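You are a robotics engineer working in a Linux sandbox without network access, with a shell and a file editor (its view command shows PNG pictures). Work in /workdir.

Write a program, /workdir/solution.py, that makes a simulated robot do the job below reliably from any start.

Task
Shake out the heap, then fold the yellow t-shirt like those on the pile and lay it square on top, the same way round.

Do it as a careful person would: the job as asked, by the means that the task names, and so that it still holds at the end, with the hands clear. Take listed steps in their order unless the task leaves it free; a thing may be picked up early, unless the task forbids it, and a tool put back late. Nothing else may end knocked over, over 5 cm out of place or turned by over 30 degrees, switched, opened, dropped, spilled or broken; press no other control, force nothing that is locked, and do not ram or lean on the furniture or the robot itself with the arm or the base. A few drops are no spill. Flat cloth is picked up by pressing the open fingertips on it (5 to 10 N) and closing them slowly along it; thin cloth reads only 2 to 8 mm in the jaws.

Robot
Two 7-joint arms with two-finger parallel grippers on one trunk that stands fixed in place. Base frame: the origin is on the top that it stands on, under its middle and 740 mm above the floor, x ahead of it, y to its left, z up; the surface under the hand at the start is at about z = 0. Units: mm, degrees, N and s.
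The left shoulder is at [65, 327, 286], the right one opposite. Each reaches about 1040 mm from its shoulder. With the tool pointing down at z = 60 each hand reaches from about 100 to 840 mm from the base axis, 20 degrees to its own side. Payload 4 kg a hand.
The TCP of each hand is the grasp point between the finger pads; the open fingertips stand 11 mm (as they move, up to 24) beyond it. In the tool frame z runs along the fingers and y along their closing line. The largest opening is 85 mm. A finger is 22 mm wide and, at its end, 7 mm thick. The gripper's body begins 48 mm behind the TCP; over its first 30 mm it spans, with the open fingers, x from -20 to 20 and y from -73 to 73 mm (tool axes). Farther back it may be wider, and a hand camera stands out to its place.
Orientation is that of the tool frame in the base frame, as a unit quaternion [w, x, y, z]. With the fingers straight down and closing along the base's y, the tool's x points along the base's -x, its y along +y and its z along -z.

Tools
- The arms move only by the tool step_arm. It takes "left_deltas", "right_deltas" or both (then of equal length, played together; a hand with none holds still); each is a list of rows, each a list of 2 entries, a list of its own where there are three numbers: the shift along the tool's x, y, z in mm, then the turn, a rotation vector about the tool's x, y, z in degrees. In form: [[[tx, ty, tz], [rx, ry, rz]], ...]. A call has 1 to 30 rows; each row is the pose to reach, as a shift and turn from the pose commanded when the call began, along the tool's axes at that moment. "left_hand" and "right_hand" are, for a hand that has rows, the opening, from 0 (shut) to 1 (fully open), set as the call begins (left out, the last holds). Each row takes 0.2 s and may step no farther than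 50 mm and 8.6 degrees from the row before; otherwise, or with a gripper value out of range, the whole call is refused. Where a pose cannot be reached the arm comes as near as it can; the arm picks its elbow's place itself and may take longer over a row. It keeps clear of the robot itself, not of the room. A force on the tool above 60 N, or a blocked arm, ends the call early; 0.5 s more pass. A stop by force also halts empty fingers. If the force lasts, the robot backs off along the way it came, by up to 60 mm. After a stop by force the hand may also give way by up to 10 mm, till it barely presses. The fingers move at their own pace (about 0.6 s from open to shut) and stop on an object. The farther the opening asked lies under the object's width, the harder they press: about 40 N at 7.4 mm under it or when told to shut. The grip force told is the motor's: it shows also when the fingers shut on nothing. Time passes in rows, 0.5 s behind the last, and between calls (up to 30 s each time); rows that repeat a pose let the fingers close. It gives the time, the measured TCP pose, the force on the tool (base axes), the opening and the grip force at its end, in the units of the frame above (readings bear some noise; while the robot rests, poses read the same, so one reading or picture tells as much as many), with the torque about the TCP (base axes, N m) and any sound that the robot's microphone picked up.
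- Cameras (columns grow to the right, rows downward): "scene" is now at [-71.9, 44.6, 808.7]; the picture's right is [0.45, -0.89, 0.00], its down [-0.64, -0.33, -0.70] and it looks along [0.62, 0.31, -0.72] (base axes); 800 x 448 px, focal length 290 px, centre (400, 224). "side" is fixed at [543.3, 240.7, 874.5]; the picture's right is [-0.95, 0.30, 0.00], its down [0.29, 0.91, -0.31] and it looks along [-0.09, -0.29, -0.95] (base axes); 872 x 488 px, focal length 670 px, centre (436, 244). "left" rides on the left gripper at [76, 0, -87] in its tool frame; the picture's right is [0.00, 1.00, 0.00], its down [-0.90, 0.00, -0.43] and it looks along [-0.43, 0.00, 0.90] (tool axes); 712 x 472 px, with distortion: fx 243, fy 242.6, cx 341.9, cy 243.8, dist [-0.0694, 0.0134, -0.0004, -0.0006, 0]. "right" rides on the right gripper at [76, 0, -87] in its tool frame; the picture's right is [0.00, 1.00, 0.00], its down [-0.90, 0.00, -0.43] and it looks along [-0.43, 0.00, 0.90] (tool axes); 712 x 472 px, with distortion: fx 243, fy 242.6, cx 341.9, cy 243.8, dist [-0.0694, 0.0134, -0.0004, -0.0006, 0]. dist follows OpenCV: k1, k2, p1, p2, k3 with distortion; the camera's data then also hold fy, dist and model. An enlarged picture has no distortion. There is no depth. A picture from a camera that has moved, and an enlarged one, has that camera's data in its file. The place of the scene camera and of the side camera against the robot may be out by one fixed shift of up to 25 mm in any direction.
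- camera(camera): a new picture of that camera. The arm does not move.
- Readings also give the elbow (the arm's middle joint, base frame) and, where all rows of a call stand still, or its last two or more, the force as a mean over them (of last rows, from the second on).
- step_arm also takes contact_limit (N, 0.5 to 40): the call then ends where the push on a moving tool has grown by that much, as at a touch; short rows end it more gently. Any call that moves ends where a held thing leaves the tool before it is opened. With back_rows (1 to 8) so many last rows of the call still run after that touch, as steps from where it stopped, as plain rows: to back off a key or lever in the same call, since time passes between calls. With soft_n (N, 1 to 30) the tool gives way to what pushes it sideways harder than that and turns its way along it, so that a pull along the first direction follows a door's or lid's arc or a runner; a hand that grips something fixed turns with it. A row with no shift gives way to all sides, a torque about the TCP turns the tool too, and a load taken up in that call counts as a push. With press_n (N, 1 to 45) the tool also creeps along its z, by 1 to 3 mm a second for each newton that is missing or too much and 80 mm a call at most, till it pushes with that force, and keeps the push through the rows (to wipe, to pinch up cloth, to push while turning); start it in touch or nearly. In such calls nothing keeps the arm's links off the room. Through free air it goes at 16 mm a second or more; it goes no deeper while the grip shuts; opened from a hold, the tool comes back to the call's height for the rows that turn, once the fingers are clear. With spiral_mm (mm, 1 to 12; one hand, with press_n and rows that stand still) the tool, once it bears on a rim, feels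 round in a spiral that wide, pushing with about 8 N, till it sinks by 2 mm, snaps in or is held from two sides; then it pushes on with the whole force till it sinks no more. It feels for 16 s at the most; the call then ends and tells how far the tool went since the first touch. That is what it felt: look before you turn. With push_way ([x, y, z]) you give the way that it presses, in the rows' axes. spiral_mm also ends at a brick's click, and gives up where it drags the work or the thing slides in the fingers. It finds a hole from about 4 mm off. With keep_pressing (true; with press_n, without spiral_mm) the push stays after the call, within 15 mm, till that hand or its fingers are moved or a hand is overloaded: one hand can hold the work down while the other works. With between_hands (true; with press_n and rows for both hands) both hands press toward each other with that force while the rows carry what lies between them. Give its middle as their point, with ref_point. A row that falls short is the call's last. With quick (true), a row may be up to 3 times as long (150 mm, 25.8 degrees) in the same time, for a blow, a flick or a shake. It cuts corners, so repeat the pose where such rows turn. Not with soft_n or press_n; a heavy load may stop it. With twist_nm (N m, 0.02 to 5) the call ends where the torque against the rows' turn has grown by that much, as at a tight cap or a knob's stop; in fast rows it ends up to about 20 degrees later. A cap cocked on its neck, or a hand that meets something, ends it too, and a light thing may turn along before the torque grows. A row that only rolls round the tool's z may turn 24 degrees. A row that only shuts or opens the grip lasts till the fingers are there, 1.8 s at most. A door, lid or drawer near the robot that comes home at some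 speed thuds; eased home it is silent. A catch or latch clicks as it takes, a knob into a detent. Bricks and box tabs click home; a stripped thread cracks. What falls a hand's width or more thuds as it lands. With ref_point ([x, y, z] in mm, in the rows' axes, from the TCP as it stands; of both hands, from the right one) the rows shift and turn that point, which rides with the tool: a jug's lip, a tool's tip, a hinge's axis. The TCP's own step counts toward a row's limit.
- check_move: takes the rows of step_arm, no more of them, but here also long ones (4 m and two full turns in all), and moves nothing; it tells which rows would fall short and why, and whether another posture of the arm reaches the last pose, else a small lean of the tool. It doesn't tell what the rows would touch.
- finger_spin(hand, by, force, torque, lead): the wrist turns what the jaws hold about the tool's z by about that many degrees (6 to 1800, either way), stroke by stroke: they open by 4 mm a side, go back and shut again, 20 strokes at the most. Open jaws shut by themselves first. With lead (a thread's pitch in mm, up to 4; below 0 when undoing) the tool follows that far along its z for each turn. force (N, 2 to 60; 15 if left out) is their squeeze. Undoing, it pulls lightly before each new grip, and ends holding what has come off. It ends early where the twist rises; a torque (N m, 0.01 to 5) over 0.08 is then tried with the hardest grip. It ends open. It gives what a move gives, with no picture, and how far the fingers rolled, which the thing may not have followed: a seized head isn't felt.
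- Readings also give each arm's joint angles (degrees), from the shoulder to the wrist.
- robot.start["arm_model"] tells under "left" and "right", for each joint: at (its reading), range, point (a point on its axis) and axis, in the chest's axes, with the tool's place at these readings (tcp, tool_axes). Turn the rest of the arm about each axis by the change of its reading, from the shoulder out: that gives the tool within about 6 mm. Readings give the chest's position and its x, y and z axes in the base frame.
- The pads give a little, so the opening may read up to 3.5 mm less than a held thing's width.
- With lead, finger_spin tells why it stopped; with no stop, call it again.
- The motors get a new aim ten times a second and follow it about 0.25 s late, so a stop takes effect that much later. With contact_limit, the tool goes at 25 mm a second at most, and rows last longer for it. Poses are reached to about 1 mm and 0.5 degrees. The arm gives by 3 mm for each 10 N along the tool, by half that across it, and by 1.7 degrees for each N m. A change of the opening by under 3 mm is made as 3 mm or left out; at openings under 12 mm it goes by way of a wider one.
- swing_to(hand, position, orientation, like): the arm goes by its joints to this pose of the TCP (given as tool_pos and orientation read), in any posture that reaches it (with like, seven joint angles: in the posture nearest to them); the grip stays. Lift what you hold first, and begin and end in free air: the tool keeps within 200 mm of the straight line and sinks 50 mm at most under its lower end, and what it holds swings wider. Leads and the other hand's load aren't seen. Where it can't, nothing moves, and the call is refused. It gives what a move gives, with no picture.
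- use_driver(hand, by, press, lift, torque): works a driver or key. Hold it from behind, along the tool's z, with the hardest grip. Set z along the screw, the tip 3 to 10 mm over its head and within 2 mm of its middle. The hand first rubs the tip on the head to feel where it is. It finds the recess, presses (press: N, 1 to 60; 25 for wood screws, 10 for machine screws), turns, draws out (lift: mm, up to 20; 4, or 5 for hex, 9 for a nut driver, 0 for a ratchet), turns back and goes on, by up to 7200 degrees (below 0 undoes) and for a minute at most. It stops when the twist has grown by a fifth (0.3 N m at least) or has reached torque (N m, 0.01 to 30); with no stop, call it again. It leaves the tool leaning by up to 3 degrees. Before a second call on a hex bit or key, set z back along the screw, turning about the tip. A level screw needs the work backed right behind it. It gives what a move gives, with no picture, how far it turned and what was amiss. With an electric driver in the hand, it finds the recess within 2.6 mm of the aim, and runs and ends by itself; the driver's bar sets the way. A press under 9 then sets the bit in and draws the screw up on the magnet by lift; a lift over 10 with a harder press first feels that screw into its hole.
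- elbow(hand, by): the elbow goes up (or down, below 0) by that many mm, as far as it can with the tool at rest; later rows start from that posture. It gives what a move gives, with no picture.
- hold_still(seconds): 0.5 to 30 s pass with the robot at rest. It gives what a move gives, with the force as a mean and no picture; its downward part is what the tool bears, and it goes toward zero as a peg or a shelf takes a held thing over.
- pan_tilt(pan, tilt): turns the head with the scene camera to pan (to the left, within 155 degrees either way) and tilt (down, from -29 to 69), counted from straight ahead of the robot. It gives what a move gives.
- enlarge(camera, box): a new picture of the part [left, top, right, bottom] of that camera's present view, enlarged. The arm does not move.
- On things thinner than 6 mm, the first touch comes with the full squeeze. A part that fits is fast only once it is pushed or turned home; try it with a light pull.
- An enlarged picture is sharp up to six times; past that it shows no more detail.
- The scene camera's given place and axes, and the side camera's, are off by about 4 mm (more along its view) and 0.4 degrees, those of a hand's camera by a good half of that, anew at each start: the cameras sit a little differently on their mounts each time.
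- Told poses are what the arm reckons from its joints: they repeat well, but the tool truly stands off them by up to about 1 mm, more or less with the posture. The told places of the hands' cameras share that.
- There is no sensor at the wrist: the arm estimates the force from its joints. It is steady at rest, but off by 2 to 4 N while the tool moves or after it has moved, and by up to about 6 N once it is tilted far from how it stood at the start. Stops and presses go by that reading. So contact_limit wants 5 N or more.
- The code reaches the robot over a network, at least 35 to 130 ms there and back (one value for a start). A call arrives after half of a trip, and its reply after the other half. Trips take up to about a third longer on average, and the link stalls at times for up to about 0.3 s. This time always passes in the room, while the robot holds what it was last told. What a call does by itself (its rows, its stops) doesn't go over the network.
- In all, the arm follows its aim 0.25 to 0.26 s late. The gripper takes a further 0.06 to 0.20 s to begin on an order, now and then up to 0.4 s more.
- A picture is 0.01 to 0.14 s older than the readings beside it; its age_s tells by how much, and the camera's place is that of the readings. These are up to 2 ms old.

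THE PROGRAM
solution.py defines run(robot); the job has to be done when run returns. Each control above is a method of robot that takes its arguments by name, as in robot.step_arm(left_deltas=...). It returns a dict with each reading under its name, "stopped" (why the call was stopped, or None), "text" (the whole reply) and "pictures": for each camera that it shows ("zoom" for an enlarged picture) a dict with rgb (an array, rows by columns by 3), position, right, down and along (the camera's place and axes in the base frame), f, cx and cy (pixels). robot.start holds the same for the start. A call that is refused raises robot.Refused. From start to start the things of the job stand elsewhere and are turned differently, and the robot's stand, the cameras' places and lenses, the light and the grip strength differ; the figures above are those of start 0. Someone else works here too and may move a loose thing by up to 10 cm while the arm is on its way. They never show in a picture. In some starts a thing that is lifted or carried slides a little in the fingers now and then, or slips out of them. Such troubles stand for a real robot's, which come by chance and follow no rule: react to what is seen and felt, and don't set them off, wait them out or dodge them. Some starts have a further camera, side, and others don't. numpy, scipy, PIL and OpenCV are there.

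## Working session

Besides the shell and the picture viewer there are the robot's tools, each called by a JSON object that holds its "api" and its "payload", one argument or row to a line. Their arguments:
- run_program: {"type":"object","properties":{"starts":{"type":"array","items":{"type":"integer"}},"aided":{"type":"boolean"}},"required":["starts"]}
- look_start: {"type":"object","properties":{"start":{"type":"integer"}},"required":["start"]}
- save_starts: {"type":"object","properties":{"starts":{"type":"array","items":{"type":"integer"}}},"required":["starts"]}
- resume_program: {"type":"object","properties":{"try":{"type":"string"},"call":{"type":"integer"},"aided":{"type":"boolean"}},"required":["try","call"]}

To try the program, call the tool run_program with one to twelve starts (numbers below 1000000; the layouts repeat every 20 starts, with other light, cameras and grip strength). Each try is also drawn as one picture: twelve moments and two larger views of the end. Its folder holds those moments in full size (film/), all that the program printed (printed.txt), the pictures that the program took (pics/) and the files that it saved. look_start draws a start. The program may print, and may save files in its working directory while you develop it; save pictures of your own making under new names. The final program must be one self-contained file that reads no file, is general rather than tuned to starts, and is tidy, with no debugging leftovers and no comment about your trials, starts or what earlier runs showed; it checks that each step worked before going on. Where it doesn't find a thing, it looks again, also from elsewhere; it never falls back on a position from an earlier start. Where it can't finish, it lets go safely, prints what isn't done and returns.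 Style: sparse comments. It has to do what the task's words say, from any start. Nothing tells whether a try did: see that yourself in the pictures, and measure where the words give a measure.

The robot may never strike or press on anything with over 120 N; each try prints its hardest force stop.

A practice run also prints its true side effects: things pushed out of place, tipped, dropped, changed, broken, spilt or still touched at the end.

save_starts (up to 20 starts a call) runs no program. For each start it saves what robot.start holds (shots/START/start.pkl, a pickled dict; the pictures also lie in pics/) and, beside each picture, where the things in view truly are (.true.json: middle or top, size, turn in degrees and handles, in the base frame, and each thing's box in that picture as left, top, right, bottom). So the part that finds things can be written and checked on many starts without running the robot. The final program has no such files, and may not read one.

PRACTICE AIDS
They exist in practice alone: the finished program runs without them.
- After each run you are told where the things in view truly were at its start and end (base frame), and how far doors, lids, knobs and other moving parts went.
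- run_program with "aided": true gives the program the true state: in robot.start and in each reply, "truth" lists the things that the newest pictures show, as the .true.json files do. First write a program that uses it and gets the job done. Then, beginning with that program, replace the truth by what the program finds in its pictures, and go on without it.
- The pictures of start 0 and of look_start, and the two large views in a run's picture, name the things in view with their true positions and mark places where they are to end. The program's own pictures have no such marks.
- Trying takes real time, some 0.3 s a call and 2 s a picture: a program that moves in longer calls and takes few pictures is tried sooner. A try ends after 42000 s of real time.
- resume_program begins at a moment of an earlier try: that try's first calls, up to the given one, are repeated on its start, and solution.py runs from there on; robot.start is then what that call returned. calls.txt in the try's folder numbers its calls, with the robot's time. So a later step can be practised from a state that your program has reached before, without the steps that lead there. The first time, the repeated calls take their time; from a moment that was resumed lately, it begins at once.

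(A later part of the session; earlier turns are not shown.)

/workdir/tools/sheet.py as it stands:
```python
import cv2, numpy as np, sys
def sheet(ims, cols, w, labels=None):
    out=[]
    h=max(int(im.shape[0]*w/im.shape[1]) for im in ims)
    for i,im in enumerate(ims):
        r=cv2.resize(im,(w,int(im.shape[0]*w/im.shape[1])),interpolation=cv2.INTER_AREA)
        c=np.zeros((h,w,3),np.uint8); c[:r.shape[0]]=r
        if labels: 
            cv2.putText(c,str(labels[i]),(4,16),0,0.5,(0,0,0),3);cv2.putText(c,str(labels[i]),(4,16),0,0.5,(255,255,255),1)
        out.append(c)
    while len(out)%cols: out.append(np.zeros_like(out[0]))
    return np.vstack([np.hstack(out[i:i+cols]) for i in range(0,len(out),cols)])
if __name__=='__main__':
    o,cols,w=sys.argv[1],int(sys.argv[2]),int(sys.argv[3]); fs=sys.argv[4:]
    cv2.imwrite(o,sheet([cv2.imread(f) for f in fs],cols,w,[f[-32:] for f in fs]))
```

```bash
cd /workdir; head -c 29000 src/job.py
```

```text
# ---------------------------------------------------------------- the job

ALONG_CREASE = 194.0, 20.0  # where the collar end's hand and the other one hold the halved shirt
# The hands' way over the pile that doubles both sides under: toward the held side, and above the pile's top.
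TUCK = (100, 388), (20, 335), (-112, 198), (-20, 103), (58, 36), (92, 20)
PARTS = [vec(x, y) for x in np.linspace(-BODY, BODY, 6) for y in np.linspace(0, 440, 7)] + [vec(-260, 350), vec(260, 350)]
PATIENCE = 800.0  # seconds
PATIENCE = 250.0  #DEV


class Stuck(Exception):
    pass


def middle(poses):
    return (poses[LEFT][:2] + poses[RIGHT][:2]) / 2


def apart(poses):
    return poses[LEFT][:2] - poses[RIGHT][:2]


def abreast(poses, centre, z, span, turn=0.0):
    """Both hands on a level line, turned with it from these poses; when close together, their wrists lean apart."""
    line, splay = way(bearing(apart(poses)) + turn), np.clip((290 - span) / 10, 0, 10)
    return {h: pose(centre + s * line * span / 2, z, poses[h][3] + turn, -s * line * splay) for h, s in zip(HANDS, (1, -1))}


class Folder:
    def __init__(self, robot):
        self.arms = Arms(robot)
        self.room, self.plans = None, {}
        self.gripping = set()
        self.by_ends, self.over_pile = False, False

    # ---- looking

    def survey(self):
        arms = self.arms
        for hand in HANDS:
            arms.swing(hand, arms.plain(hand, arms.shoulder[hand][:2] + (330, 0), 420))
        arms.now = arms.robot.pan_tilt(pan=0, tilt=55)
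        pics = [arms.picture('scene')]
        for x, y in ((330, 300), (640, 200), (400, 520), (450, 130)):
            arms.move({LEFT: arms.viewpoint(LEFT, vec(x, y), 450), RIGHT: arms.viewpoint(RIGHT, vec(x, -y), 450)}, step=100)
            pics += [arms.picture(hand) for hand in HANDS]
            if len(pics) >= 5:
                self.room = Room(find_table(pics), arms)
                pile = find_pile(pics, self.room.inside)
                if pile is not None:
                    self.room.top = pile.height + 15
                    self.note_pile(pile)
                    return pics
        raise Stuck('the pile was not found')

    def feel_pile(self):
        """Takes the pile's height from a light touch."""
        arms, pile = self.arms, self.room.pile
        hand = self.nearest_hand(pile.frame.origin)
        spot = arms.plain(hand, pile.frame.origin, pile.height + 35)
        self.go({hand: at_height(spot, 250), OTHER[hand]: self.rest(OTHER[hand])}, {hand: spot}, step=70, grip={hand: 0})
        if not arms.move({hand: arms.at(hand, z=8)}, contact_limit=6):
            self.room.top = arms.tip(hand)[2]
        log('felt', arms.tip(hand), arms.force(hand))  #DEV
        self.go({hand: arms.at(hand, z=250)}, step=100)

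    def note_pile(self, pile):
        self.room.put_pile(pile)
        self.plans = {}
        log('pile', pile.frame.origin, round(bearing(pile.frame.y)), pile.size, pile.height, 'table', self.room.offsets, bearing(self.room.normals[0]))  #DEV

    def view(self, centre, aside=130):
        """Pictures from above this place, by the hands that are free."""
        arms, pics = self.arms, []
        if self.gripping:
            (holder,) = self.gripping
            hand = OTHER[holder]
            centre = centre + 50 * unit(centre - arms.pose[holder][:2])
            stops = [{hand: arms.viewpoint(hand, centre + k * way(arms.heading(hand, centre)), beside=arms.pose[holder])} for k in (-110, 70)]
        else:
            stops = [{h: arms.viewpoint(h, centre + (0, aside * s)) for h, s in zip(HANDS, (1, -1))}]
        for stop in stops:
            self.go(stop, step=100, grip={h: 85 for h in stop})
            pics += [arms.picture(hand) for hand in stop]
        self.watch_pile(pics)
        return pics

    def look(self, centre, z=3):
        sight = Sight(self.view(centre), self.room, centre, z)
        dump(sight)  #DEV
        if len(sight.points) < 500:
            raise Lost('the shirt is not where it was laid')
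        return sight

    def watch_pile(self, pics):
        """Finds the pile anew if bare table shows where it stood."""
        pile = self.room.pile
        grid = Grid(pile.frame.origin, 170, 4)
        top = pile.distance(grid.xy) < -12
        views = [look_down(pic, grid, pile.height) for pic in pics]
        bare = [(top & seen & ~solid(yellow(rgb), 1)).sum() / top.sum() for rgb, seen in views if seen[top].mean() > .6]
        if bare and min(bare) > .06 and not self.gripping:
            self.measure_pile()

    def view_pile(self):
        """Pictures from above two opposite edges of the pile."""
        arms, frame = self.arms, self.room.pile.frame
        near = self.nearest_hand(frame.origin)
        pics = []
        self.go({OTHER[near]: self.rest(OTHER[near])}, step=100)
        for aside in (-110, 110):
            target = frame.origin + aside * way(arms.heading(near, frame.origin) + 90)
            self.go({near: arms.viewpoint(near, target, 340)}, step=100, grip={near: 85})
            pics.append(arms.picture(near))
        return pics

    def measure_pile(self):
        old = self.room.pile
        pile = find_pile(self.view_pile(), self.room.inside, old)
        log('pile now', *([pile.frame.origin, round(bearing(pile.frame.y), 1), pile.size, pile.height] if pile else []))  #DEV
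        if pile is not None and np.abs(pile.size - old.size).max() < 16:
            if norm(pile.frame.origin - old.frame.origin) > 20:
                self.note_pile(pile)
            self.room.pile = pile

    # ---- gripping

    def nearest_hand(self, xy):
        return min(HANDS, key=lambda h: self.room.cost(('low', h), xy) + norm(xy - self.room.bases[h]) / 100)

    def rest(self, hand):
        return self.arms.plain(hand, self.arms.shoulder[hand][:2] + way(25 if hand == LEFT else -25) * 410, 330)

    def go(self, *ways, **options):
        """A move that keeps above the pile and clear of the other arm, and makes sure that the cloth is still held."""
        arms, fine, at = self.arms, [], dict(self.arms.pose)
        for goal in ways:
            path = [{h: at[h] + (p - at[h]) * k for h, p in goal.items()} for k in np.linspace(0, 1, 13)[1:]]
            low = [w for w in path if any(p[2] < self.room.floor(p[:2]) for p in w.values())]
            fine += [{h: at_height(p, max(p[2], self.room.floor(p[:2]))) for h, p in w.items()} for w in low[::2] + [goal]]
            at.update(goal)
        if arms.least_gap({}, *fine) < min(2, arms.gap({}) - 3):
            log('   gap', arms.least_gap({}, *fine), arms.pose, fine[-1], [f.name for f in traceback.extract_stack()[-4:-1]])  #DEV
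            raise Lost('the arms would meet')
        arrived = arms.move(*fine, **options)
        held = {h for h in self.gripping if arms.width(h) > 1}
        if held != self.gripping:
            self.gripping = held
            raise Lost('the cloth slipped out')
        if not arrived and 'contact_limit' not in options:
            raise Lost('a hand did not get there')

    def wrist(self, hand, yaws, xy, turn=0.0, later=None):
        """Of these yaws, the one that leaves the wrist most room here and, turned, at a later place; and its largest twist."""
        now = self.arms.heading(hand, xy)
        then = now if later is None else self.arms.heading(hand, later)
        yaws = [now + wrap(yaw - now) + k for yaw in yaws for k in (0, -360, 360)]
        twist, yaw = min((max(abs(y - now) + 10, abs(y + turn - then)), y) for y in yaws)
        return np.clip(yaw, now - WRIST_PLAY, now + WRIST_PLAY), twist

    def stance(self, hand, xy, yaws, turn=0.0, later=None, lean=(0, 0)):
        """The pose for a pinch with both fingertips level."""
        heading, (yaw, _) = self.arms.heading(hand, xy), self.wrist(hand, yaws, xy, turn, later)
        for share in np.linspace(0, 1, 7):
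            facing = yaw + share * wrap(heading - yaw, 180)
            p = pose(xy, 0, facing, way(facing) * (way(facing) @ lean))
            reaching = self.arms.reaching_lean(hand, p, along=facing, limit=14 + 36 * share)
            if reaching is not None:
                return pose(xy, 0, facing, reaching)
        return pose(xy, 0, heading)

    def pinch(self, spots, inward, thickness=3.0, opening=OPENING):
        """Presses the open fingertips on the cloth and shuts them; a hand that misses tries farther inward."""
        arms = self.arms
        for hand in spots:
            arms.settle(hand, 70)
        for _ in range(3):
            self.go({h: at_height(p, max(85 + thickness, .5 * arms.pose[h][2])) for h, p in spots.items()},
                    step=100, grip={h: opening for h in spots})
            for hand in spots:
                arms.settle(hand, 45)
            if min(self.room.pile.distance(p[:2]) for p in spots.values()) < 50:
                self.go({h: arms.at(h, z=max(self.room.top + 18, thickness + 20)) for h in spots})
                self.go({h: arms.at(h, z=thickness + 1) for h in spots}, contact_limit=10)
            else:
                self.go({h: arms.at(h, z=thickness + 14) for h in spots}, {h: arms.at(h, z=thickness + 1) for h in spots})
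            arms.move(*[{h: arms.at(h) for h in spots}] * 2, press_n=7)
            arms.move(*[{h: arms.at(h, z=arms.tip(h)[2]) for h in spots}] * 3, press_n=7, grip={h: 0 for h in spots})
            arms.move({h: arms.at(h, z=arms.tip(h)[2] + 6) for h in spots})
            self.gripping |= {h for h in spots if arms.width(h) > 1}
            spots = {h: pose(p[:2] + inward[h] * 8, 0, p[3], p[4:]) for h, p in spots.items() if h not in self.gripping}
            if not spots:
                return
            self.go({h: arms.at(h, z=arms.pose[h][2] + 50) for h in spots})
        raise Lost('the cloth could not be pinched')

    def release(self, hands=HANDS, slide=0, opening=36, rise=3):
        """Opens the jaws; a slide then unrolls the edge that they held."""
        arms = self.arms
        self.gripping -= set(hands)
        arms.move(grip={h: opening for h in hands})
        slid = {h: arms.at(h, arms.pose[h][:2] + slide, arms.pose[h][2] + rise) for h in hands}
        away = unit(apart(arms.pose)) * np.clip((280 - self.span()) / 2, 0, 60)
        self.go(slid, {h: p + pose(away if h == LEFT else -away, 90, 0) for h, p in slid.items()})

    def span(self):
        return norm(apart(self.arms.pose))

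    def pair(self, centre, z, span, turn=0.0):
        return abreast(self.arms.pose, centre, z, span, turn)

    def carry(self, centre, z, span, line):
        """Lifts what both hands hold, and takes it to this place and line."""
        start, first = middle(self.arms.pose), max(self.span(), 260)
        turn = wrap(bearing(line) - 90) - wrap(bearing(apart(self.arms.pose)) - 90)
        shares = zip((0, .2, .4, .6, .8, 1), (.35, .65, .85, 1, 1, 1))
        self.go(*[self.pair(start + (centre - start) * k, z * up, first + (span - first) * k, turn * k) for k, up in shares], step=70)
        for hand in HANDS:
            self.arms.raise_elbow(hand)

    # ---- from a heap to an open shirt

    def take_heap(self, xy):
        """Looks again from nearer, and takes the top of the heap."""
        arms, hand = self.arms, min(HANDS, key=lambda h: self.room.cost(('low', h), xy) + 3 * (h == LEFT))
        self.go({hand: arms.viewpoint(hand, xy, 330), OTHER[hand]: self.rest(OTHER[hand])}, step=100)
        pics = [arms.picture(hand)]
        self.watch_pile(pics)
        sight = Sight(pics, self.room, xy, 35, 300)
        if len(sight.points) < 1000:
            raise Lost('the heap is not where it was')
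        xy = sight.points.mean(0)
        self.go({hand: arms.plain(hand, xy, 170), OTHER[hand]: self.rest(OTHER[hand])}, step=100)
        for z in (62, 30):
            self.go({hand: arms.plain(hand, xy, z)}, grip={hand: 60})
            arms.move(grip={hand: 0})
            arms.move({hand: arms.at(hand, z=z + 40)})
            if arms.width(hand) > 1:
                self.gripping.add(hand)
                return
            arms.move(grip={hand: 60})
        raise Lost('the heap could not be taken')

    def take_corner(self, sight, corners=()):
        """Pinches one of these corners, or else an end that sticks out; tells whether it was one of the corners."""
        centre = sight.points.mean(0)
        ends = [(hold.place, hold.inward, -10) for hold in corners]
        ends += [sight.end(sight.points[np.argmax(sight.points @ way(a))]) for a in range(0, 360, 15)]
        options = [(self.room.cost(('pinch', h), spot) + blunt - norm(spot - centre) / 40 + self.room.whim * self.room.chance.random(), h, i)
                   for i, (spot, _, blunt) in enumerate(ends) for h in HANDS]
        cost, hand, choice = min(options)
        spot, inward, _ = ends[choice]
        if cost > 15:
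            depth = ndi.distance_transform_edt(sight.cloth)[sight.cloth] * sight.grid.res
            costs = {h: self.room.cost(('pinch', h), sight.points) + short(depth, 35) for h in HANDS}
            hand = min(HANDS, key=lambda h: costs[h].min())
            spot = sight.points[costs[hand].argmin()]
        self.go({OTHER[hand]: self.rest(OTHER[hand])}, step=100)
        self.pinch({hand: self.stance(hand, spot, bearing(inward) + vec(0, 180))}, {hand: inward}, thickness=8, opening=46)
        return cost <= 15 and choice < len(corners)

    def take_anywhere(self):
        """Takes the shirt from wherever it lies, on the table or on the pile."""
        arms, room, on_pile = self.arms, self.room, self.over_pile
        centre, self.over_pile = room.pile.frame.origin, False
        for place in [centre] if on_pile else np.array([(480, 0), (480, 330), (400, -380), (680, 0), (250, 0)]):
            points = Sight(self.view(place, 170), room, place, 15, 560).points
            if len(points) > (4000 if on_pile else 1000):
                return self.take_corner(self.look(points.mean(0), 10))
        if not on_pile:
            raise Stuck('the shirt is not on the table')
        hand = self.nearest_hand(centre)
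        self.go({OTHER[hand]: self.rest(OTHER[hand])}, step=100)
        self.pinch({hand: self.stance(hand, centre, [arms.heading(hand, centre)])}, {hand: room.pile.frame.x * 3}, room.top + 10, 46)
        return False

    def take_tail(self, top, hold_on):
        """Lifts the shirt to this height and draws it out on the table, then pinches the end that hung lowest."""
        arms, room, (hand,) = self.arms, self.room, self.gripping
        travel = top * .7 + 80
        end, tails = vec(0, travel, .41 * top), [vec(0, k * travel, 0) for k in (.27, .5)]
        spots = [(('high', hand), vec(0, 0), 1), (('low', hand), end, .5)]
        spots += [('flat', vec(x, k * travel), .15) for x in (-110, -40, 40, 110) for k in np.linspace(.12, 1, 6)]
        pairs = [(end, tail) if hand == LEFT else (tail, end) for tail in tails] if hold_on else []
        plans = {h: room.place(spots + [(('pinch', h), tail, 1) for tail in tails], pairs, [1]) for h in ([OTHER[hand]] if hold_on else HANDS)}
        taker = min(plans, key=lambda h: plans[h][0] + 8 * (h == LEFT))
        line = plans[taker][1]
        log('plan tail', hand, taker, round(plans[taker][0], 1), line.origin, round(bearing(line.y)))  #DEV
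        yaws = bearing(line.y) + vec(0, 180)
        self.go({hand: arms.at(hand, z=max(arms.pose[hand][2], top * .45)), OTHER[hand]: self.rest(OTHER[hand])},
                {hand: pose(line(0, 0), top, self.wrist(hand, yaws, line(0, 0), later=line(0, travel))[0])}, step=70, grip={OTHER[hand]: 85})
        arms.raise_elbow(hand)
        # The tip trails only if it is dragged as it lands.
        self.go(*[{hand: arms.at(hand, line(0, k * travel), z * top)} for k, z in ((.1, .98), (.62, .75), (1, .41))])
        if not hold_on:
            self.gripping = set()
            arms.move(grip={hand: 85})
        other = arms.pose[hand] if hold_on else self.rest(OTHER[taker])
        self.go({taker: arms.viewpoint(taker, line(0, .3 * travel), 280, other), OTHER[taker]: other}, step=100)
        sight = Sight([arms.picture(taker)], room, line(0, .35 * travel), 6, 300)
        dump(sight)  #DEV
        points = sight.points[line.local(sight.points)[:, 1] < travel - (130 if hold_on else 50)]
        if len(points) < 100:
            self.by_ends = False
            raise Lost('no end of the shirt lies within reach')
        far = norm(points - line(0, travel)) - 4 * np.maximum(room.cost(('pinch', taker), points) - 20, 0)
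        spot, inward, _ = sight.end(points[far.argmax()])
        stances = [self.stance(taker, spot, options) for options in (yaws, yaws[:1], yaws[1:])]
        self.pinch({taker: max(stances, key=lambda p: min(arms.gap({taker: at_height(p, 100)}), 30))}, {taker: inward}, thickness=5, opening=46)

    def stretch(self, z):
        """Draws the held edge taut; gives the span at which it hangs straight."""
        self.go(self.pair(middle(self.arms.pose), z, 590), step=25, contact_limit=6)
        return np.clip(self.span() - 14 - .25 * max(self.span() - 430, 0), 250, 530)

    def shake(self, z, span, size):
        centre, flick = middle(self.arms.pose), across(unit(apart(self.arms.pose))) * size
        up, down = self.pair(centre + flick, z + 1.2 * size, span - 10), self.pair(centre - flick, z - size / 3, span - 10)
        self.go(up, down, down, up, up, down, down, up, up, self.pair(centre, z, span), step=140)

    def spread(self, lay, depth, span=None, shake=45, keep=None):
        """Shakes the held shirt out and draws it down along the frame's -x, so that it trails flat; gives the span."""
        z = depth + 45
        self.carry(lay(depth * .6, 0), z, span or max(self.span() - 20, 260), lay.y)
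        if span is None:
            self.shake(z, self.stretch(z), shake)
            span = self.stretch(z)
        else:
            self.shake(z, span, shake)
        log('span', round(span))  #DEV
        self.go(self.pair(lay(depth + 50, 0), depth + 10, span), step=70)
        slack = span - max(span - 400, 0) / 7
        low = max(10, self.room.floor(np.linspace(lay(10, -span / 2), lay(10, span / 2), 30)).max())
        self.go(self.pair(lay(25, 0), low + 12, slack), self.pair(lay(0, 0), low, slack))
        self.release([h for h in HANDS if h != keep], slide=-lay.x * 42)
        return span

    def plan(self, left, right, senses, then):
        """Where to lay the shirt by these two points, so that one of the pairs in then can be taken next; and the cost."""
        key = str((left, right, senses, then))
        if key not in self.plans:
            hung, half = hanging(left, right), norm(left - right) / 2
            depth = hung.local(OUTLINE)[:, 0].max()

            def laid(point):
                x, y = hung.local(point)
                return vec(abs(x) - PLEAT, y, 0)

            def place(pair):
                hands = [((kind, h), p, 1) for kind, places in (('low', low), ('high', high), ('pinch', pair)) for h, p in zip(HANDS, places)]
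                return self.room.place(spots + hands, [low, high, pair], senses)

            low, high = ([vec(x, s * half, z) for s in (1, -1)] for x, z in ((-20, 10), (depth + 50, depth + 10)))
            spots = [('lie', laid(point), .25 if point[1] < 330 else .12) for point in PARTS]
            spots += [('taut', vec(x, y), .3) for x in (-25, 10) for y in np.linspace(-half - 20, half + 20, 9)]
            self.plans[key] = min((place([laid(point) for point in pair]) for pair in then), key=lambda plan: plan[0])
        return self.plans[key]

    def spread_by_ends(self, keep):
        """Most often these are a sleeve and the hem's far corner. One hand holds on."""
        order = 1 if keep == LEFT else -1
        grips, then = (SLEEVE, HEM * [-1, 1])[::order], (SLEEVE, ARM * [-1, 1])[::order]
        cost, lay = self.plan(*grips, (1, -1), [then])
        log('plan ends', keep, round(cost, 1), lay.origin, round(bearing(lay.x)), lay.sense)  #DEV
        span = self.spread(lay, 350, keep=keep)
        return Shirt(self.look(lay(160, 0)), lay, span)

    def reach_cost(self, left, right):
        return sum(self.room.cost(('pinch', h), xy) for h, xy in zip(HANDS, (left, right))) + self.room.crowding(vec(left, 0), vec(right, 0))

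    def holds(self, shirt):
        return shirt.holds({h: self.arms.pose[h][:2] for h in self.gripping}) if shirt.fit > .8 else []

    def let_go(self, lay):
        if self.gripping:
            self.release(list(self.gripping), slide=-lay.x * 42)

    def take_pair(self, left, right, lay):
        """Pinches two holds, with the jaws across the line between them."""
        line, half = bearing(left.place - right.place), norm(left.point - right.point) / 2
        turn = wrap(bearing(lay.y) - 90) - wrap(line - 90)
        holds = {h: (hold, lay(0, s * half)) for h, hold, s in zip(HANDS, (left, right), (1, -1)) if hold.hand is None}
        options = []
        for yaws in itertools.product((line, line + 180), repeat=len(holds)):
            choice = [(h, hold.place, [yaw], turn, later) for (h, (hold, later)), yaw in zip(holds.items(), yaws)]
            spots = {h: self.stance(h, *rest) for h, *rest in choice}
            twists = vec(*[self.wrist(h, yaw, xy, *rest)[1] for h, xy, yaw, *rest in choice])
            options.append((twists.sum() / 100 + short(-twists, -WRIST_PLAY).sum() / 4 + short(self.arms.gap(spots), 35), spots))
        spots = min(options, key=lambda option: option[0])[1]
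        flat = all(hold.flat for hold, _ in holds.values())
        self.pinch(spots, {h: hold.inward for h, (hold, _) in holds.items()}, *((3, OPENING) if flat else (5, 44)))

    def best_pair(self, shirt, face_up):
        """The two holds by which the shirt is best laid again, the frame for that, and whether it will lie face up."""
        pairs, options = [], []
        for left, right in itertools.permutations(self.holds(shirt), 2):
            hung = hanging(left.point, right.point)
            free = all(hung.local(w)[0] > 0 and single(hung, w, 30) for w in WAIST)
            if left.hand != RIGHT and right.hand != LEFT and norm(left.point - right.point) > 295 and free:
                cost = sum(self.room.cost(('pinch', h), hold.place) for h, hold in zip(HANDS, (left, right)) if hold.hand is None)
                cost += self.room.crowding(vec(left.place, 0), vec(right.place, 0)) + left.flaw + right.flaw + 15 * min(np.abs(hung.y))
                pairs.append((cost, left, right, hung))
        for cost, left, right, hung in sorted(pairs, key=lambda pair: pair[0])[:4]:
            far = max(HEM, ARM, key=lambda p: hung.local(p * [0, 1])[0])
            for up, (a, b), flaw in ((True, WAIST, 0), (False, (far, far * [-1, 1]), 22)):
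                if cost + flaw < min([option[0] for option in options] + [45]):
                    sense = hung.sense * shirt.frame.sense * (1 if up == face_up else -1)
                    more, lay = self.plan(left.point, right.point, [sense], [(a, b), (b, a)])
                    options.append((cost + flaw + more, left, right, lay, up))
        options.sort(key=lambda option: option[0])
        log('   pairs', *[f'{o[0]:.1f}{o[1].point}{o[2].point}{o[4]:d}' for o in options[:5]])  #DEV
        return options[0][1:] if options and options[0][0] < 45 else None

    # ---- folding

    def collar_hand(self):
        return LEFT if self.room.pile.frame.y[1] > 0 else RIGHT

    def crease(self, frame, side, x, shift=0.0):
        """Both hands' places on a line along the frame's y, x to this side of its middle."""
        top = self.collar_hand()
        return {h: frame(0, y + shift) + across(frame.y) * side * x for h, y in zip((top, OTHER[top]), ALONG_CREASE)}

    def tuck_cost(self, side):
        frame = self.room.pile.frame
        high, low = (self.crease(frame, side, x, -MIDDLE / 2) for x in (TUCK[2][0], TUCK[-1][0] + 20))
        return sum(.2 * self.room.cost(('high', h), high[h]) + self.room.cost(('high', h), low[h]) * .3 for h in HANDS) + 3 * (across(frame.y)[0] * side > 0)

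    def halve(self, shirt):
        """Takes the shirt up by its waist and lays it with the collar half on top; None if the hands cannot."""
        frame = shirt.frame
        left, right = sorted(WAIST, key=lambda w: -frame.place(w)[1])
        level = Frame(vec(0, MIDDLE), vec(frame.sense, 0), vec(0, 1))
        plans = []
        for side in (1, -1):
            spots = self.crease(level, side * frame.sense, SIDE_CREASE)
            cost, lay = self.plan(left, right, [hanging(left, right).sense * frame.sense], [(spots[LEFT], spots[RIGHT])])
            plans.append((cost + self.tuck_cost(side), lay))
        lay = min(plans, key=lambda plan: plan[0])[1]
        log('   halve', round(self.reach_cost(frame.place(left), frame.place(right)), 1), *[round(c, 1) for c, _ in plans])  #DEV
        if lay is None or self.reach_cost(frame.place(left), frame.place(right)) > 20:
            return None
        self.let_go(shirt.lay)
        self.by_ends = False
        self.take_pair(*[Hold(w, frame.place(w), -np.sign(w[0]) * frame.x) for w in (left, right)], lay)
        self.spread(lay, MIDDLE + 3, self.span(), shake=25)
        return lay

    def tuck_plan(self, frame, length, side, facings, splay, along):
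        """The cost of stacking by this side, the poses for the pinch, the way to above the pile, and the way down."""
        arms, pile = self.arms, self.room.pile
        turn, starts = wrap(bearing(pile.frame.y) - bearing(frame.y)), self.crease(frame, side, SIDE_CREASE)
        path = [(self.crease(pile.frame, side, x, -length / 2), self.room.top + z) for x, z in TUCK]
        cost, spots, tuck = self.reach_cost(starts[LEFT], starts[RIGHT]) + self.tuck_cost(side) + splay / 8, {}, [{} for _ in path]
        for hand, facing, sign in zip(HANDS, facings, (-1, 1)):
            yaw = bearing(frame.y) + facing
            spots[hand] = self.stance(hand, starts[hand], [yaw], turn, path[-1][0][hand], sign * 5 * unit(apart(starts)))
            cost += (wrap(spots[hand][3] - yaw) / 10) ** 2
            for poses, (at, z) in zip(tuck, path):
                p = pose(at[hand], z, spots[hand][3] + turn, sign * splay * unit(apart(at)))
                poses[hand] = arms.reachable(hand, arms.reachable(hand, p, along, 45))
                cost += ((poses[hand][3] - p[3]) / 14) ** 2 + norm(poses[hand][4:]) / 100
                # Cloth hangs to the side that the fingers lean to.
                poses[hand][:2] -= pile.frame.x * (pile.frame.x @ poses[hand][4:]) * min(z / 600, .35)
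        start, span = middle(spots) - across(frame.y) * side * 50, norm(apart(spots))
        carry = [abreast(spots, start, 250, span)]
        carry += [abreast(spots, start + (middle(tuck[0]) - start) * k, path[0][1] + 5, span, turn * k) for k in np.linspace(0, 1, 6)[:-1]]
        return cost, side, spots, carry + tuck[:1], tuck

    def stack(self, frame, length):
        """Takes both layers at one side's crease, and doubles both sides under as it lays the shirt on the pile."""
        arms, pile, top = self.arms, self.room.pile, self.collar_hand()
        choices = itertools.product((1, -1), itertools.product((0, 180), repeat=2), (8, 18), (None, bearing(pile.frame.x)))
        best = 60, None
        for cost, side, spots, carry, tuck in sorted((self.tuck_plan(frame, length, *choice) for choice in choices), key=lambda plan: plan[0]):
            if cost < best[0]:
                gap = arms.least_gap(spots, *carry, *tuck)
                best = min(best, (cost + short(gap, 30) + 60 * (gap < 4), side, spots, carry, tuck), key=lambda plan: plan[0])
        if best[1] is None:
            return False
        cost, side, spots, carry, tuck = best
        log('   stack', round(cost, 1), 'side', side, 'gap', round(arms.least_gap(spots, *carry, *tuck)), *spots.values(), '|', *tuck[2].values(), '|', *tuck[-1].values())  #DEV
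        self.pinch(spots, {top: -frame.y, OTHER[top]: frame.y}, thickness=6)
        self.go(*carry, step=70)
        self.over_pile = True
        for hand in HANDS:
            arms.raise_elbow(hand)
        self.go(*tuck[:1] * 3, *tuck[1:3], step=28)
        self.go(*tuck[3:], step=32)
        self.release(slide=across(pile.frame.y) * side * 30, opening=28, rise=1)
        return True

    def stacked(self):
        """Whether the pile is now higher by one shirt, square, and hardly larger."""
        pile, pics = self.room.pile, self.view_pile()
        stack = find_pile(pics, self.room.inside, Pile(*pile.frame.origin, bearing(pile.frame.y), *pile.size, pile.height + 18))
        if stack is None:
            return True  #DEV
            return False
        turn = wrap(bearing(stack.frame.y) - bearing(pile.frame.y))
        log('stack', pile.frame.local(stack.frame.origin), round(turn, 1), stack.size, stack.height, 'mark', stack.frame.local(stack.mark), 'out', round(stack.sticking_out))  #DEV
        return True  #DEV
        return (stack.height > pile.height + 10 and abs(turn) < 10 and (stack.size < pile.size
```

```bash
cd /workdir; tail -c +28700 src/job.py; ls runs; ls tools; cat tools/allsim.sh
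```

```text
        log('stack', pile.frame.local(stack.frame.origin), round(turn, 1), stack.size, stack.height, 'mark', stack.frame.local(stack.mark), 'out', round(stack.sticking_out))  #DEV
        return True  #DEV
        return (stack.height > pile.height + 10 and abs(turn) < 10 and (stack.size < pile.size + 40).all()
                and abs(stack.frame.local(stack.mark)[0]) < 22 and stack.sticking_out < 18)

    # ---- the whole job

    def shake_out(self, at_end):
        """From a hold by one hand, gets two far ends of the shirt into the hands, and lays it out by them."""
        self.over_pile = False
        if not at_end:
            self.take_tail(400, hold_on=False)
        (hand,) = self.gripping
        self.by_ends = True
        self.take_tail(620, hold_on=True)
        shirt = self.spread_by_ends(OTHER[hand] if at_end else hand)
        return shirt, shirt.face_up()

    def advance(self, shirt, face_up):
        """One more step from the way the shirt lies; gives the way it lies then, or None once it is on the pile."""
        log('shirt fit', round(shirt.fit, 2), *shirt.grips, 'up', face_up, *[f'{h.point}{h.hand or ("" if h.flat else "e")}' for h in self.holds(shirt)])  #DEV
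        lay = self.halve(shirt) if face_up and shirt.waist_lies_clear() else None
        if lay is not None:
            self.measure_pile()
            halved = Halved(self.look(lay(100, 0), 6), lay)
            if halved.neat() and self.stack(halved.frame, halved.length):
                return None
            self.vary()
            shirt = Shirt(halved.sight, lay, norm(WAIST[0] - WAIST[1]), tuple(WAIST))
            face_up = shirt.face_up()
        choice = self.best_pair(shirt, face_up)
        if choice is None:
            self.vary()
            corners = [hold for hold in self.holds(shirt) if hold.flat and hold.flaw < 3]
            return self.shake_out(bool(self.gripping) or self.take_corner(shirt.sight, corners))
        left, right, lay, up = choice
        if not (left.hand or right.hand):
            self.let_go(shirt.lay)
        depth = hanging(left.point, right.point).local(OUTLINE)[:, 0].max()
        self.by_ends = True
        self.take_pair(left, right, lay)
        span = self.spread(lay, depth, self.span() if left.flat and right.flat else None)
        shirt = Shirt(self.look(lay(depth / 2, 0)), lay, span, (left.point, right.point))
        return shirt, shirt.face_up(up)

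    def vary(self):
        """Lets chance into the plans, so that what has failed is not repeated in just the same way."""
        self.room.whim, self.plans = min(self.room.whim + 2, 8), {}

    def recover(self):
        """Brings the arms back to their usual posture, with at most one of them holding the shirt."""
        arms = self.arms
        self.vary()
        self.gripping = {h for h in self.gripping if arms.width(h) > 1}
        if len(self.gripping) == 2:
            hand = max(HANDS, key=arms.swivel)
            self.gripping.remove(hand)
            arms.move(grip={hand: 45})
        away = unit(apart(arms.pose)) * np.clip((300 - self.span()) / 2, 0, 70)
        arms.move({h: p + pose(away if h == LEFT else -away, max(280 - p[2], 0), 0) for h, p in arms.pose.items()}, step=70)
        for hand in sorted(HANDS, key=lambda h: -arms.least_gap({}, {h: self.rest(h)})):
            if hand not in self.gripping or arms.swivel(hand) > 45:
                arms.move({hand: self.rest(hand)}, step=70)
            arms.settle(hand, 45)

    def work(self):
        heap = Sight(self.survey()[1:], self.room, (450, 0), 35, 700).points
        felt, state = False, None
        while True:
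            try:
                if self.over_pile and not self.gripping and self.stacked():
                    return
                if self.arms.now['time'] > PATIENCE:
                    raise Stuck('the shirt is not folded and stacked')
                if not felt:
                    felt = True
                    self.feel_pile()
                if len(heap) > 1000:
                    heap, centre = [], heap.mean(0)
                    self.take_heap(centre)
                state = self.advance(*state) if state else self.shake_out(self.by_ends if self.gripping else self.take_anywhere())
            except (Lost, self.arms.robot.Refused) as trouble:
                log('LOST', trouble)  #DEV
                state = None
                self.recover()

    def withdraw(self):
        """Puts down whatever is still held, and takes the hands clear one after the other."""
        arms, held = self.arms, list(self.gripping)
        self.gripping = set()
        if held:
            arms.move({h: arms.at(h, z=min(arms.pose[h][2], 120)) for h in held}, contact_limit=15)
            arms.move(grip={h: 60 for h in held})
        for hand in HANDS:
            arms.move({hand: arms.at(hand, z=max(arms.pose[hand][2], 250))}, {hand: self.rest(hand)}, step=100)


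def run(robot):
    robot = Logged(robot)  #DEV
    folder = Folder(robot)
    try:
        folder.work()
    except Stuck as trouble:
        print('Not done:', trouble)
    folder.withdraw()
002_start0
003_start0
003_start15
003_start4
003_start8
004_start0
004_start1
004_start10
004_start11
004_start12
004_start13
004_start15
004_start18
004_start2
004_start3
004_start7
004_start9
005_start0
005_start1
005_start2
005_start3
005_start4
005_start5
005_start6
005_start7
005_start8
005_start9
006_start14
006_start16
006_start18
006_start19
006_start26
006_start36
007_start0
007_start12
007_start18
007_start2
007_start4
007_start7
008_start0
009_start0
010_start0
011_start100
011_start101
011_start103
011_start105
011_start106
011_start109
012_start120
012_start124
012_start129
012_start136
013_start124
013_start129
014_start120
014_start124
014_start129
014_start132
014_start136
014_start137
015_start140
015_start141
015_start142
016_start200
016_start201
016_start202
016_start203
016_start204
016_start206
016_start207
016_start208
016_start209
016_start212
016_start215
016_start217
allsim.sh
brief.sh
cases.pkl
coll.py
crop.py
drift.py
emu.py
ends.py
env.py
fits.py
geo.py
layouts.py
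lays.py
looks.py
mock.py
plans.py
reach.py
sheet.py
sim.py
simx.py
t_lay.py
t_mock.py
t_pile.py
t_table.py
tables.pkl
tails.py
tops.py
#!/bin/bash
# usage: allsim.sh list...
export OMP_NUM_THREADS=1 OPENBLAS_NUM_THREADS=1
cd /workdir; printf '%s\n' "$@" | xargs -P2 -n1 python tools/sim.py 2>&1 | grep -v '^Not done' | cut -c1-420
```

```bash
cd /workdir; cat tools/looks.py tools/tails.py tools/ends.py tools/tops.py; ls runs/016*200*; 
```

```text
"looks.py out [r= h= cols=] start...: top view of every look after a lay"
import sys,glob,re,numpy as np,cv2; sys.path[:0]=['/workdir','/workdir/tools']
import solution as S; from tops import pic,top; from sheet import sheet
def index(run):
    L=open(f'/workdir/runs/{run}/log.txt').read().split('\n')
    P=sorted(f.split('/')[-1][:3] for f in glob.glob(f'/workdir/runs/{run}/pics/*.png') if '/000_' not in f)
    cams=[i for i,l in enumerate(L) if re.match(r'  #\d+ (camera|enlarge)',l)]
    return L,dict(zip(cams,P))
if __name__=='__main__':
    o=dict(r=1.9,h=400,cols=4,key='look/view'); ims=[]; lab=[]
    for a in sys.argv[2:]:
        if '=' in a: k,v=a.split('='); o[k]=v; continue
        L,P=index(a); n=0
        for i,l in enumerate(L):
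            if o['key'] in l:
                ns=[]; j=i+1
                while j<len(L) and (j in P or 'TRUE' in L[j]):
                    if j in P: ns.append(P[j])
                    j+=1
                m=next(filter(None,(re.search(r'sight \d+ \[\s*(\S+)\s+(\S+)\]',x) for x in L[j:j+8])),None)
                if not m or not ns or 'not where' in ' '.join(L[j:j+2]): continue
                ims.append(top([pic(a,n) for n in ns],[float(m[1]),float(m[2])],float(o['h']),float(o['r']),4)); lab.append(a[9:]+' '+l.split()[1]+' '+','.join(ns))
    cv2.imwrite(sys.argv[1],sheet(ims,int(o['cols']),ims[0].shape[1],lab))
"tails.py out k run...: the k-th tail sights with true corners (hem red, sleeves blue, neck green) and the pinch (black)"
import sys,re,ast,numpy as np,cv2; sys.path[:0]=['/workdir','/workdir/tools']
import solution as S; from tops import pic,top; from sheet import sheet; from looks import index
ims=[];lab=[]; ks=sys.argv[2]
for a in sys.argv[3:]:
    L,P=index(a); n=0
    for i,l in enumerate(L):
        if re.match(r'\s+sight',l) and i-1 in P and any('take_tail' in x for x in L[i-4:i]) and not any('look/view' in x for x in L[i-4:i]):
            n+=1
            if ks!='all' and str(n) not in ks: continue
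            m=re.search(r'sight \d+ \[\s*(\S+)\s+(\S+)\]',l); c=[float(m[1]),float(m[2])]; h,r=230,1.45
            im=top([pic(a,P[i-1])],c,h,r,6); px=lambda p:(int((c[1]+h-p[1])/r),int((c[0]+h-p[0])/r))
            t=re.search(r'truth (\[\[.*?\]\]) (\[.*?\])',L[i-1])
            if t:
                for p,col in zip(ast.literal_eval(t[1])+[ast.literal_eval(t[2])],[(0,0,255)]*2+[(255,0,0)]*2+[(0,160,0)]): cv2.circle(im,px(p),4,col,-1)
            g=next((x for x in L[i:i+14] if 'pinch 3' in x),None)
            if g: cv2.circle(im,px(np.array(re.search(r' [LR]\[([^\]]*)\]',g)[1].split(),float)),6,(0,0,0),1)
            ims.append(im); lab.append(f'{a[9:]} {n}')
cv2.imwrite(sys.argv[1],sheet(ims,6,ims[0].shape[1],lab))
"ends.py run...: truth in the pile's frame during the stack"
import sys,re,ast,numpy as np; sys.path[:0]=['/workdir']
import solution as S
full='-v' in sys.argv
for a in sys.argv[1:]:
    if a[0]=='-': continue
    L=open(f'/workdir/runs/{a}/log.txt').read().split('\n'); on=False; last=None
    for l in L:
        m=re.search(r'TRUE PILE (.*)',l)
        if m: (c,y),=ast.literal_eval(m[1])[:1]; F=S.Frame(S.vec(c),S.way(y),S.way(y+90))
        if l.startswith('   halved'): hv=l
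        if l.startswith('   stack'): side=int(re.search(r'side (\S+)',l)[1]); on=True; k=-side; print(a,hv[10:],'side',side)
        loc=lambda p:[int(round(v)) for v in (*(F.local(S.vec(p[:2]))*[k,1]),p[2])]
        if on and full and re.search(r'(advance/stack|stack/release)',l):
            print('   ',l.split()[1],*[h+str(loc(np.array(v.split(),float))) for h,v in re.findall(r' ([LR])\[([^\]]*)\]',l)],'STOP' in l)
        t=re.search(r'truth (\[\[.*?\]\]) (\[.*?\]) (\S+) (\S+) C (.*)',l)
        if on and t:
            s=f"      hem {[loc(p) for p in ast.literal_eval(t[1])[:2]]} cuffs {[loc(p) for p in ast.literal_eval(t[1])[2:]]} neck {loc(ast.literal_eval(t[2]))} top {t[4]} C {[loc(p)[:2] for p in ast.literal_eval(t[5])]}"
            if full and s!=last: print(s)
            last=s
        if on and (l.startswith('stack ') or 'LOST' in l or 'shirt fit' in l): print(last if not full else '','\n     ',l); on=False
"tops.py out run n1,n2 n3,n4 ... : merged top views (x up, y left). options c=x,y h=half r=res z= cols="
import sys,glob,json,numpy as np,cv2; sys.path[:0]=['/workdir','/workdir/tools']
import solution as S
from sheet import sheet
def pic(run,n):
    f=glob.glob(f'/workdir/runs/{run}/pics/{int(n):03d}_*.png')[0]; p=json.load(open(f[:-4]+'.json'))
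    p=p.get('camera_data',p)
    for k in('position','right','down','along'): p[k]=np.array(p[k],float)
    p['rgb']=np.ascontiguousarray(cv2.imread(f)[...,::-1]); p['name']=f.split('/')[-1]; return p
def top(pics,c,h,r,z):
    g=S.Grid(c,h,r); best=np.full(g.xy.shape[:2],np.inf); im=np.zeros(g.xy.shape[:2]+(3,),np.uint8)
    for p in pics:
        rgb,seen=S.look_down(p,g,z); a=S.norm(g.xy-p['position'][:2]); t=seen&(a<best); best[t]=a[t]; im[t]=rgb[t]
    im=np.ascontiguousarray(im[::-1,::-1].transpose(1,0,2)[...,::-1])
    for k in range(-1000,1200,100):
        for j in range(-1000,1200,100):
            cv2.circle(im,(int((c[1]+h-j)/r),int((c[0]+h-k)/r)),1,(255,0,0),-1)
    return im
def pairs(run):
    L=sorted(f.split('/')[-1] for f in glob.glob(f'/workdir/runs/{run}/pics/*.png')); out=[]
    for a,b in zip(L,L[1:]):
        if 'left' in a and 'right' in b and int(b[:3])==int(a[:3])+1 and pic(run,a[:3])['position'][2]>300: out.append((a[:3],b[:3]))
    return out
if __name__=='__main__':
    o=dict(c='420,30',h=380,r=1.3,z=4,cols=3); ims=[]; lab=[]
    for a in sys.argv[2:]:
        if '=' in a: k,v=a.split('='); o[k]=v; continue
        if '_start' in a: run=a; continue
        for ns in (pairs(run)[2:] if a=='all' else [pairs(run)[int(a)]] if a[0]=='-' else [a.split(',')]):
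            ims.append(top([pic(run,n) for n in ns],[float(v) for v in o['c'].split(',')],float(o['h']),float(o['r']),float(o['z']))); lab.append(run[4:]+' '+','.join(ns))
    cv2.imwrite(sys.argv[1],sheet(ims,int(o['cols']),ims[0].shape[1],lab))
calls.txt
film
film.png
log.txt
pics
printed.txt
sight01.png
sight02.png
sight03.png
sight04.png
sight05.png
solution.py
```

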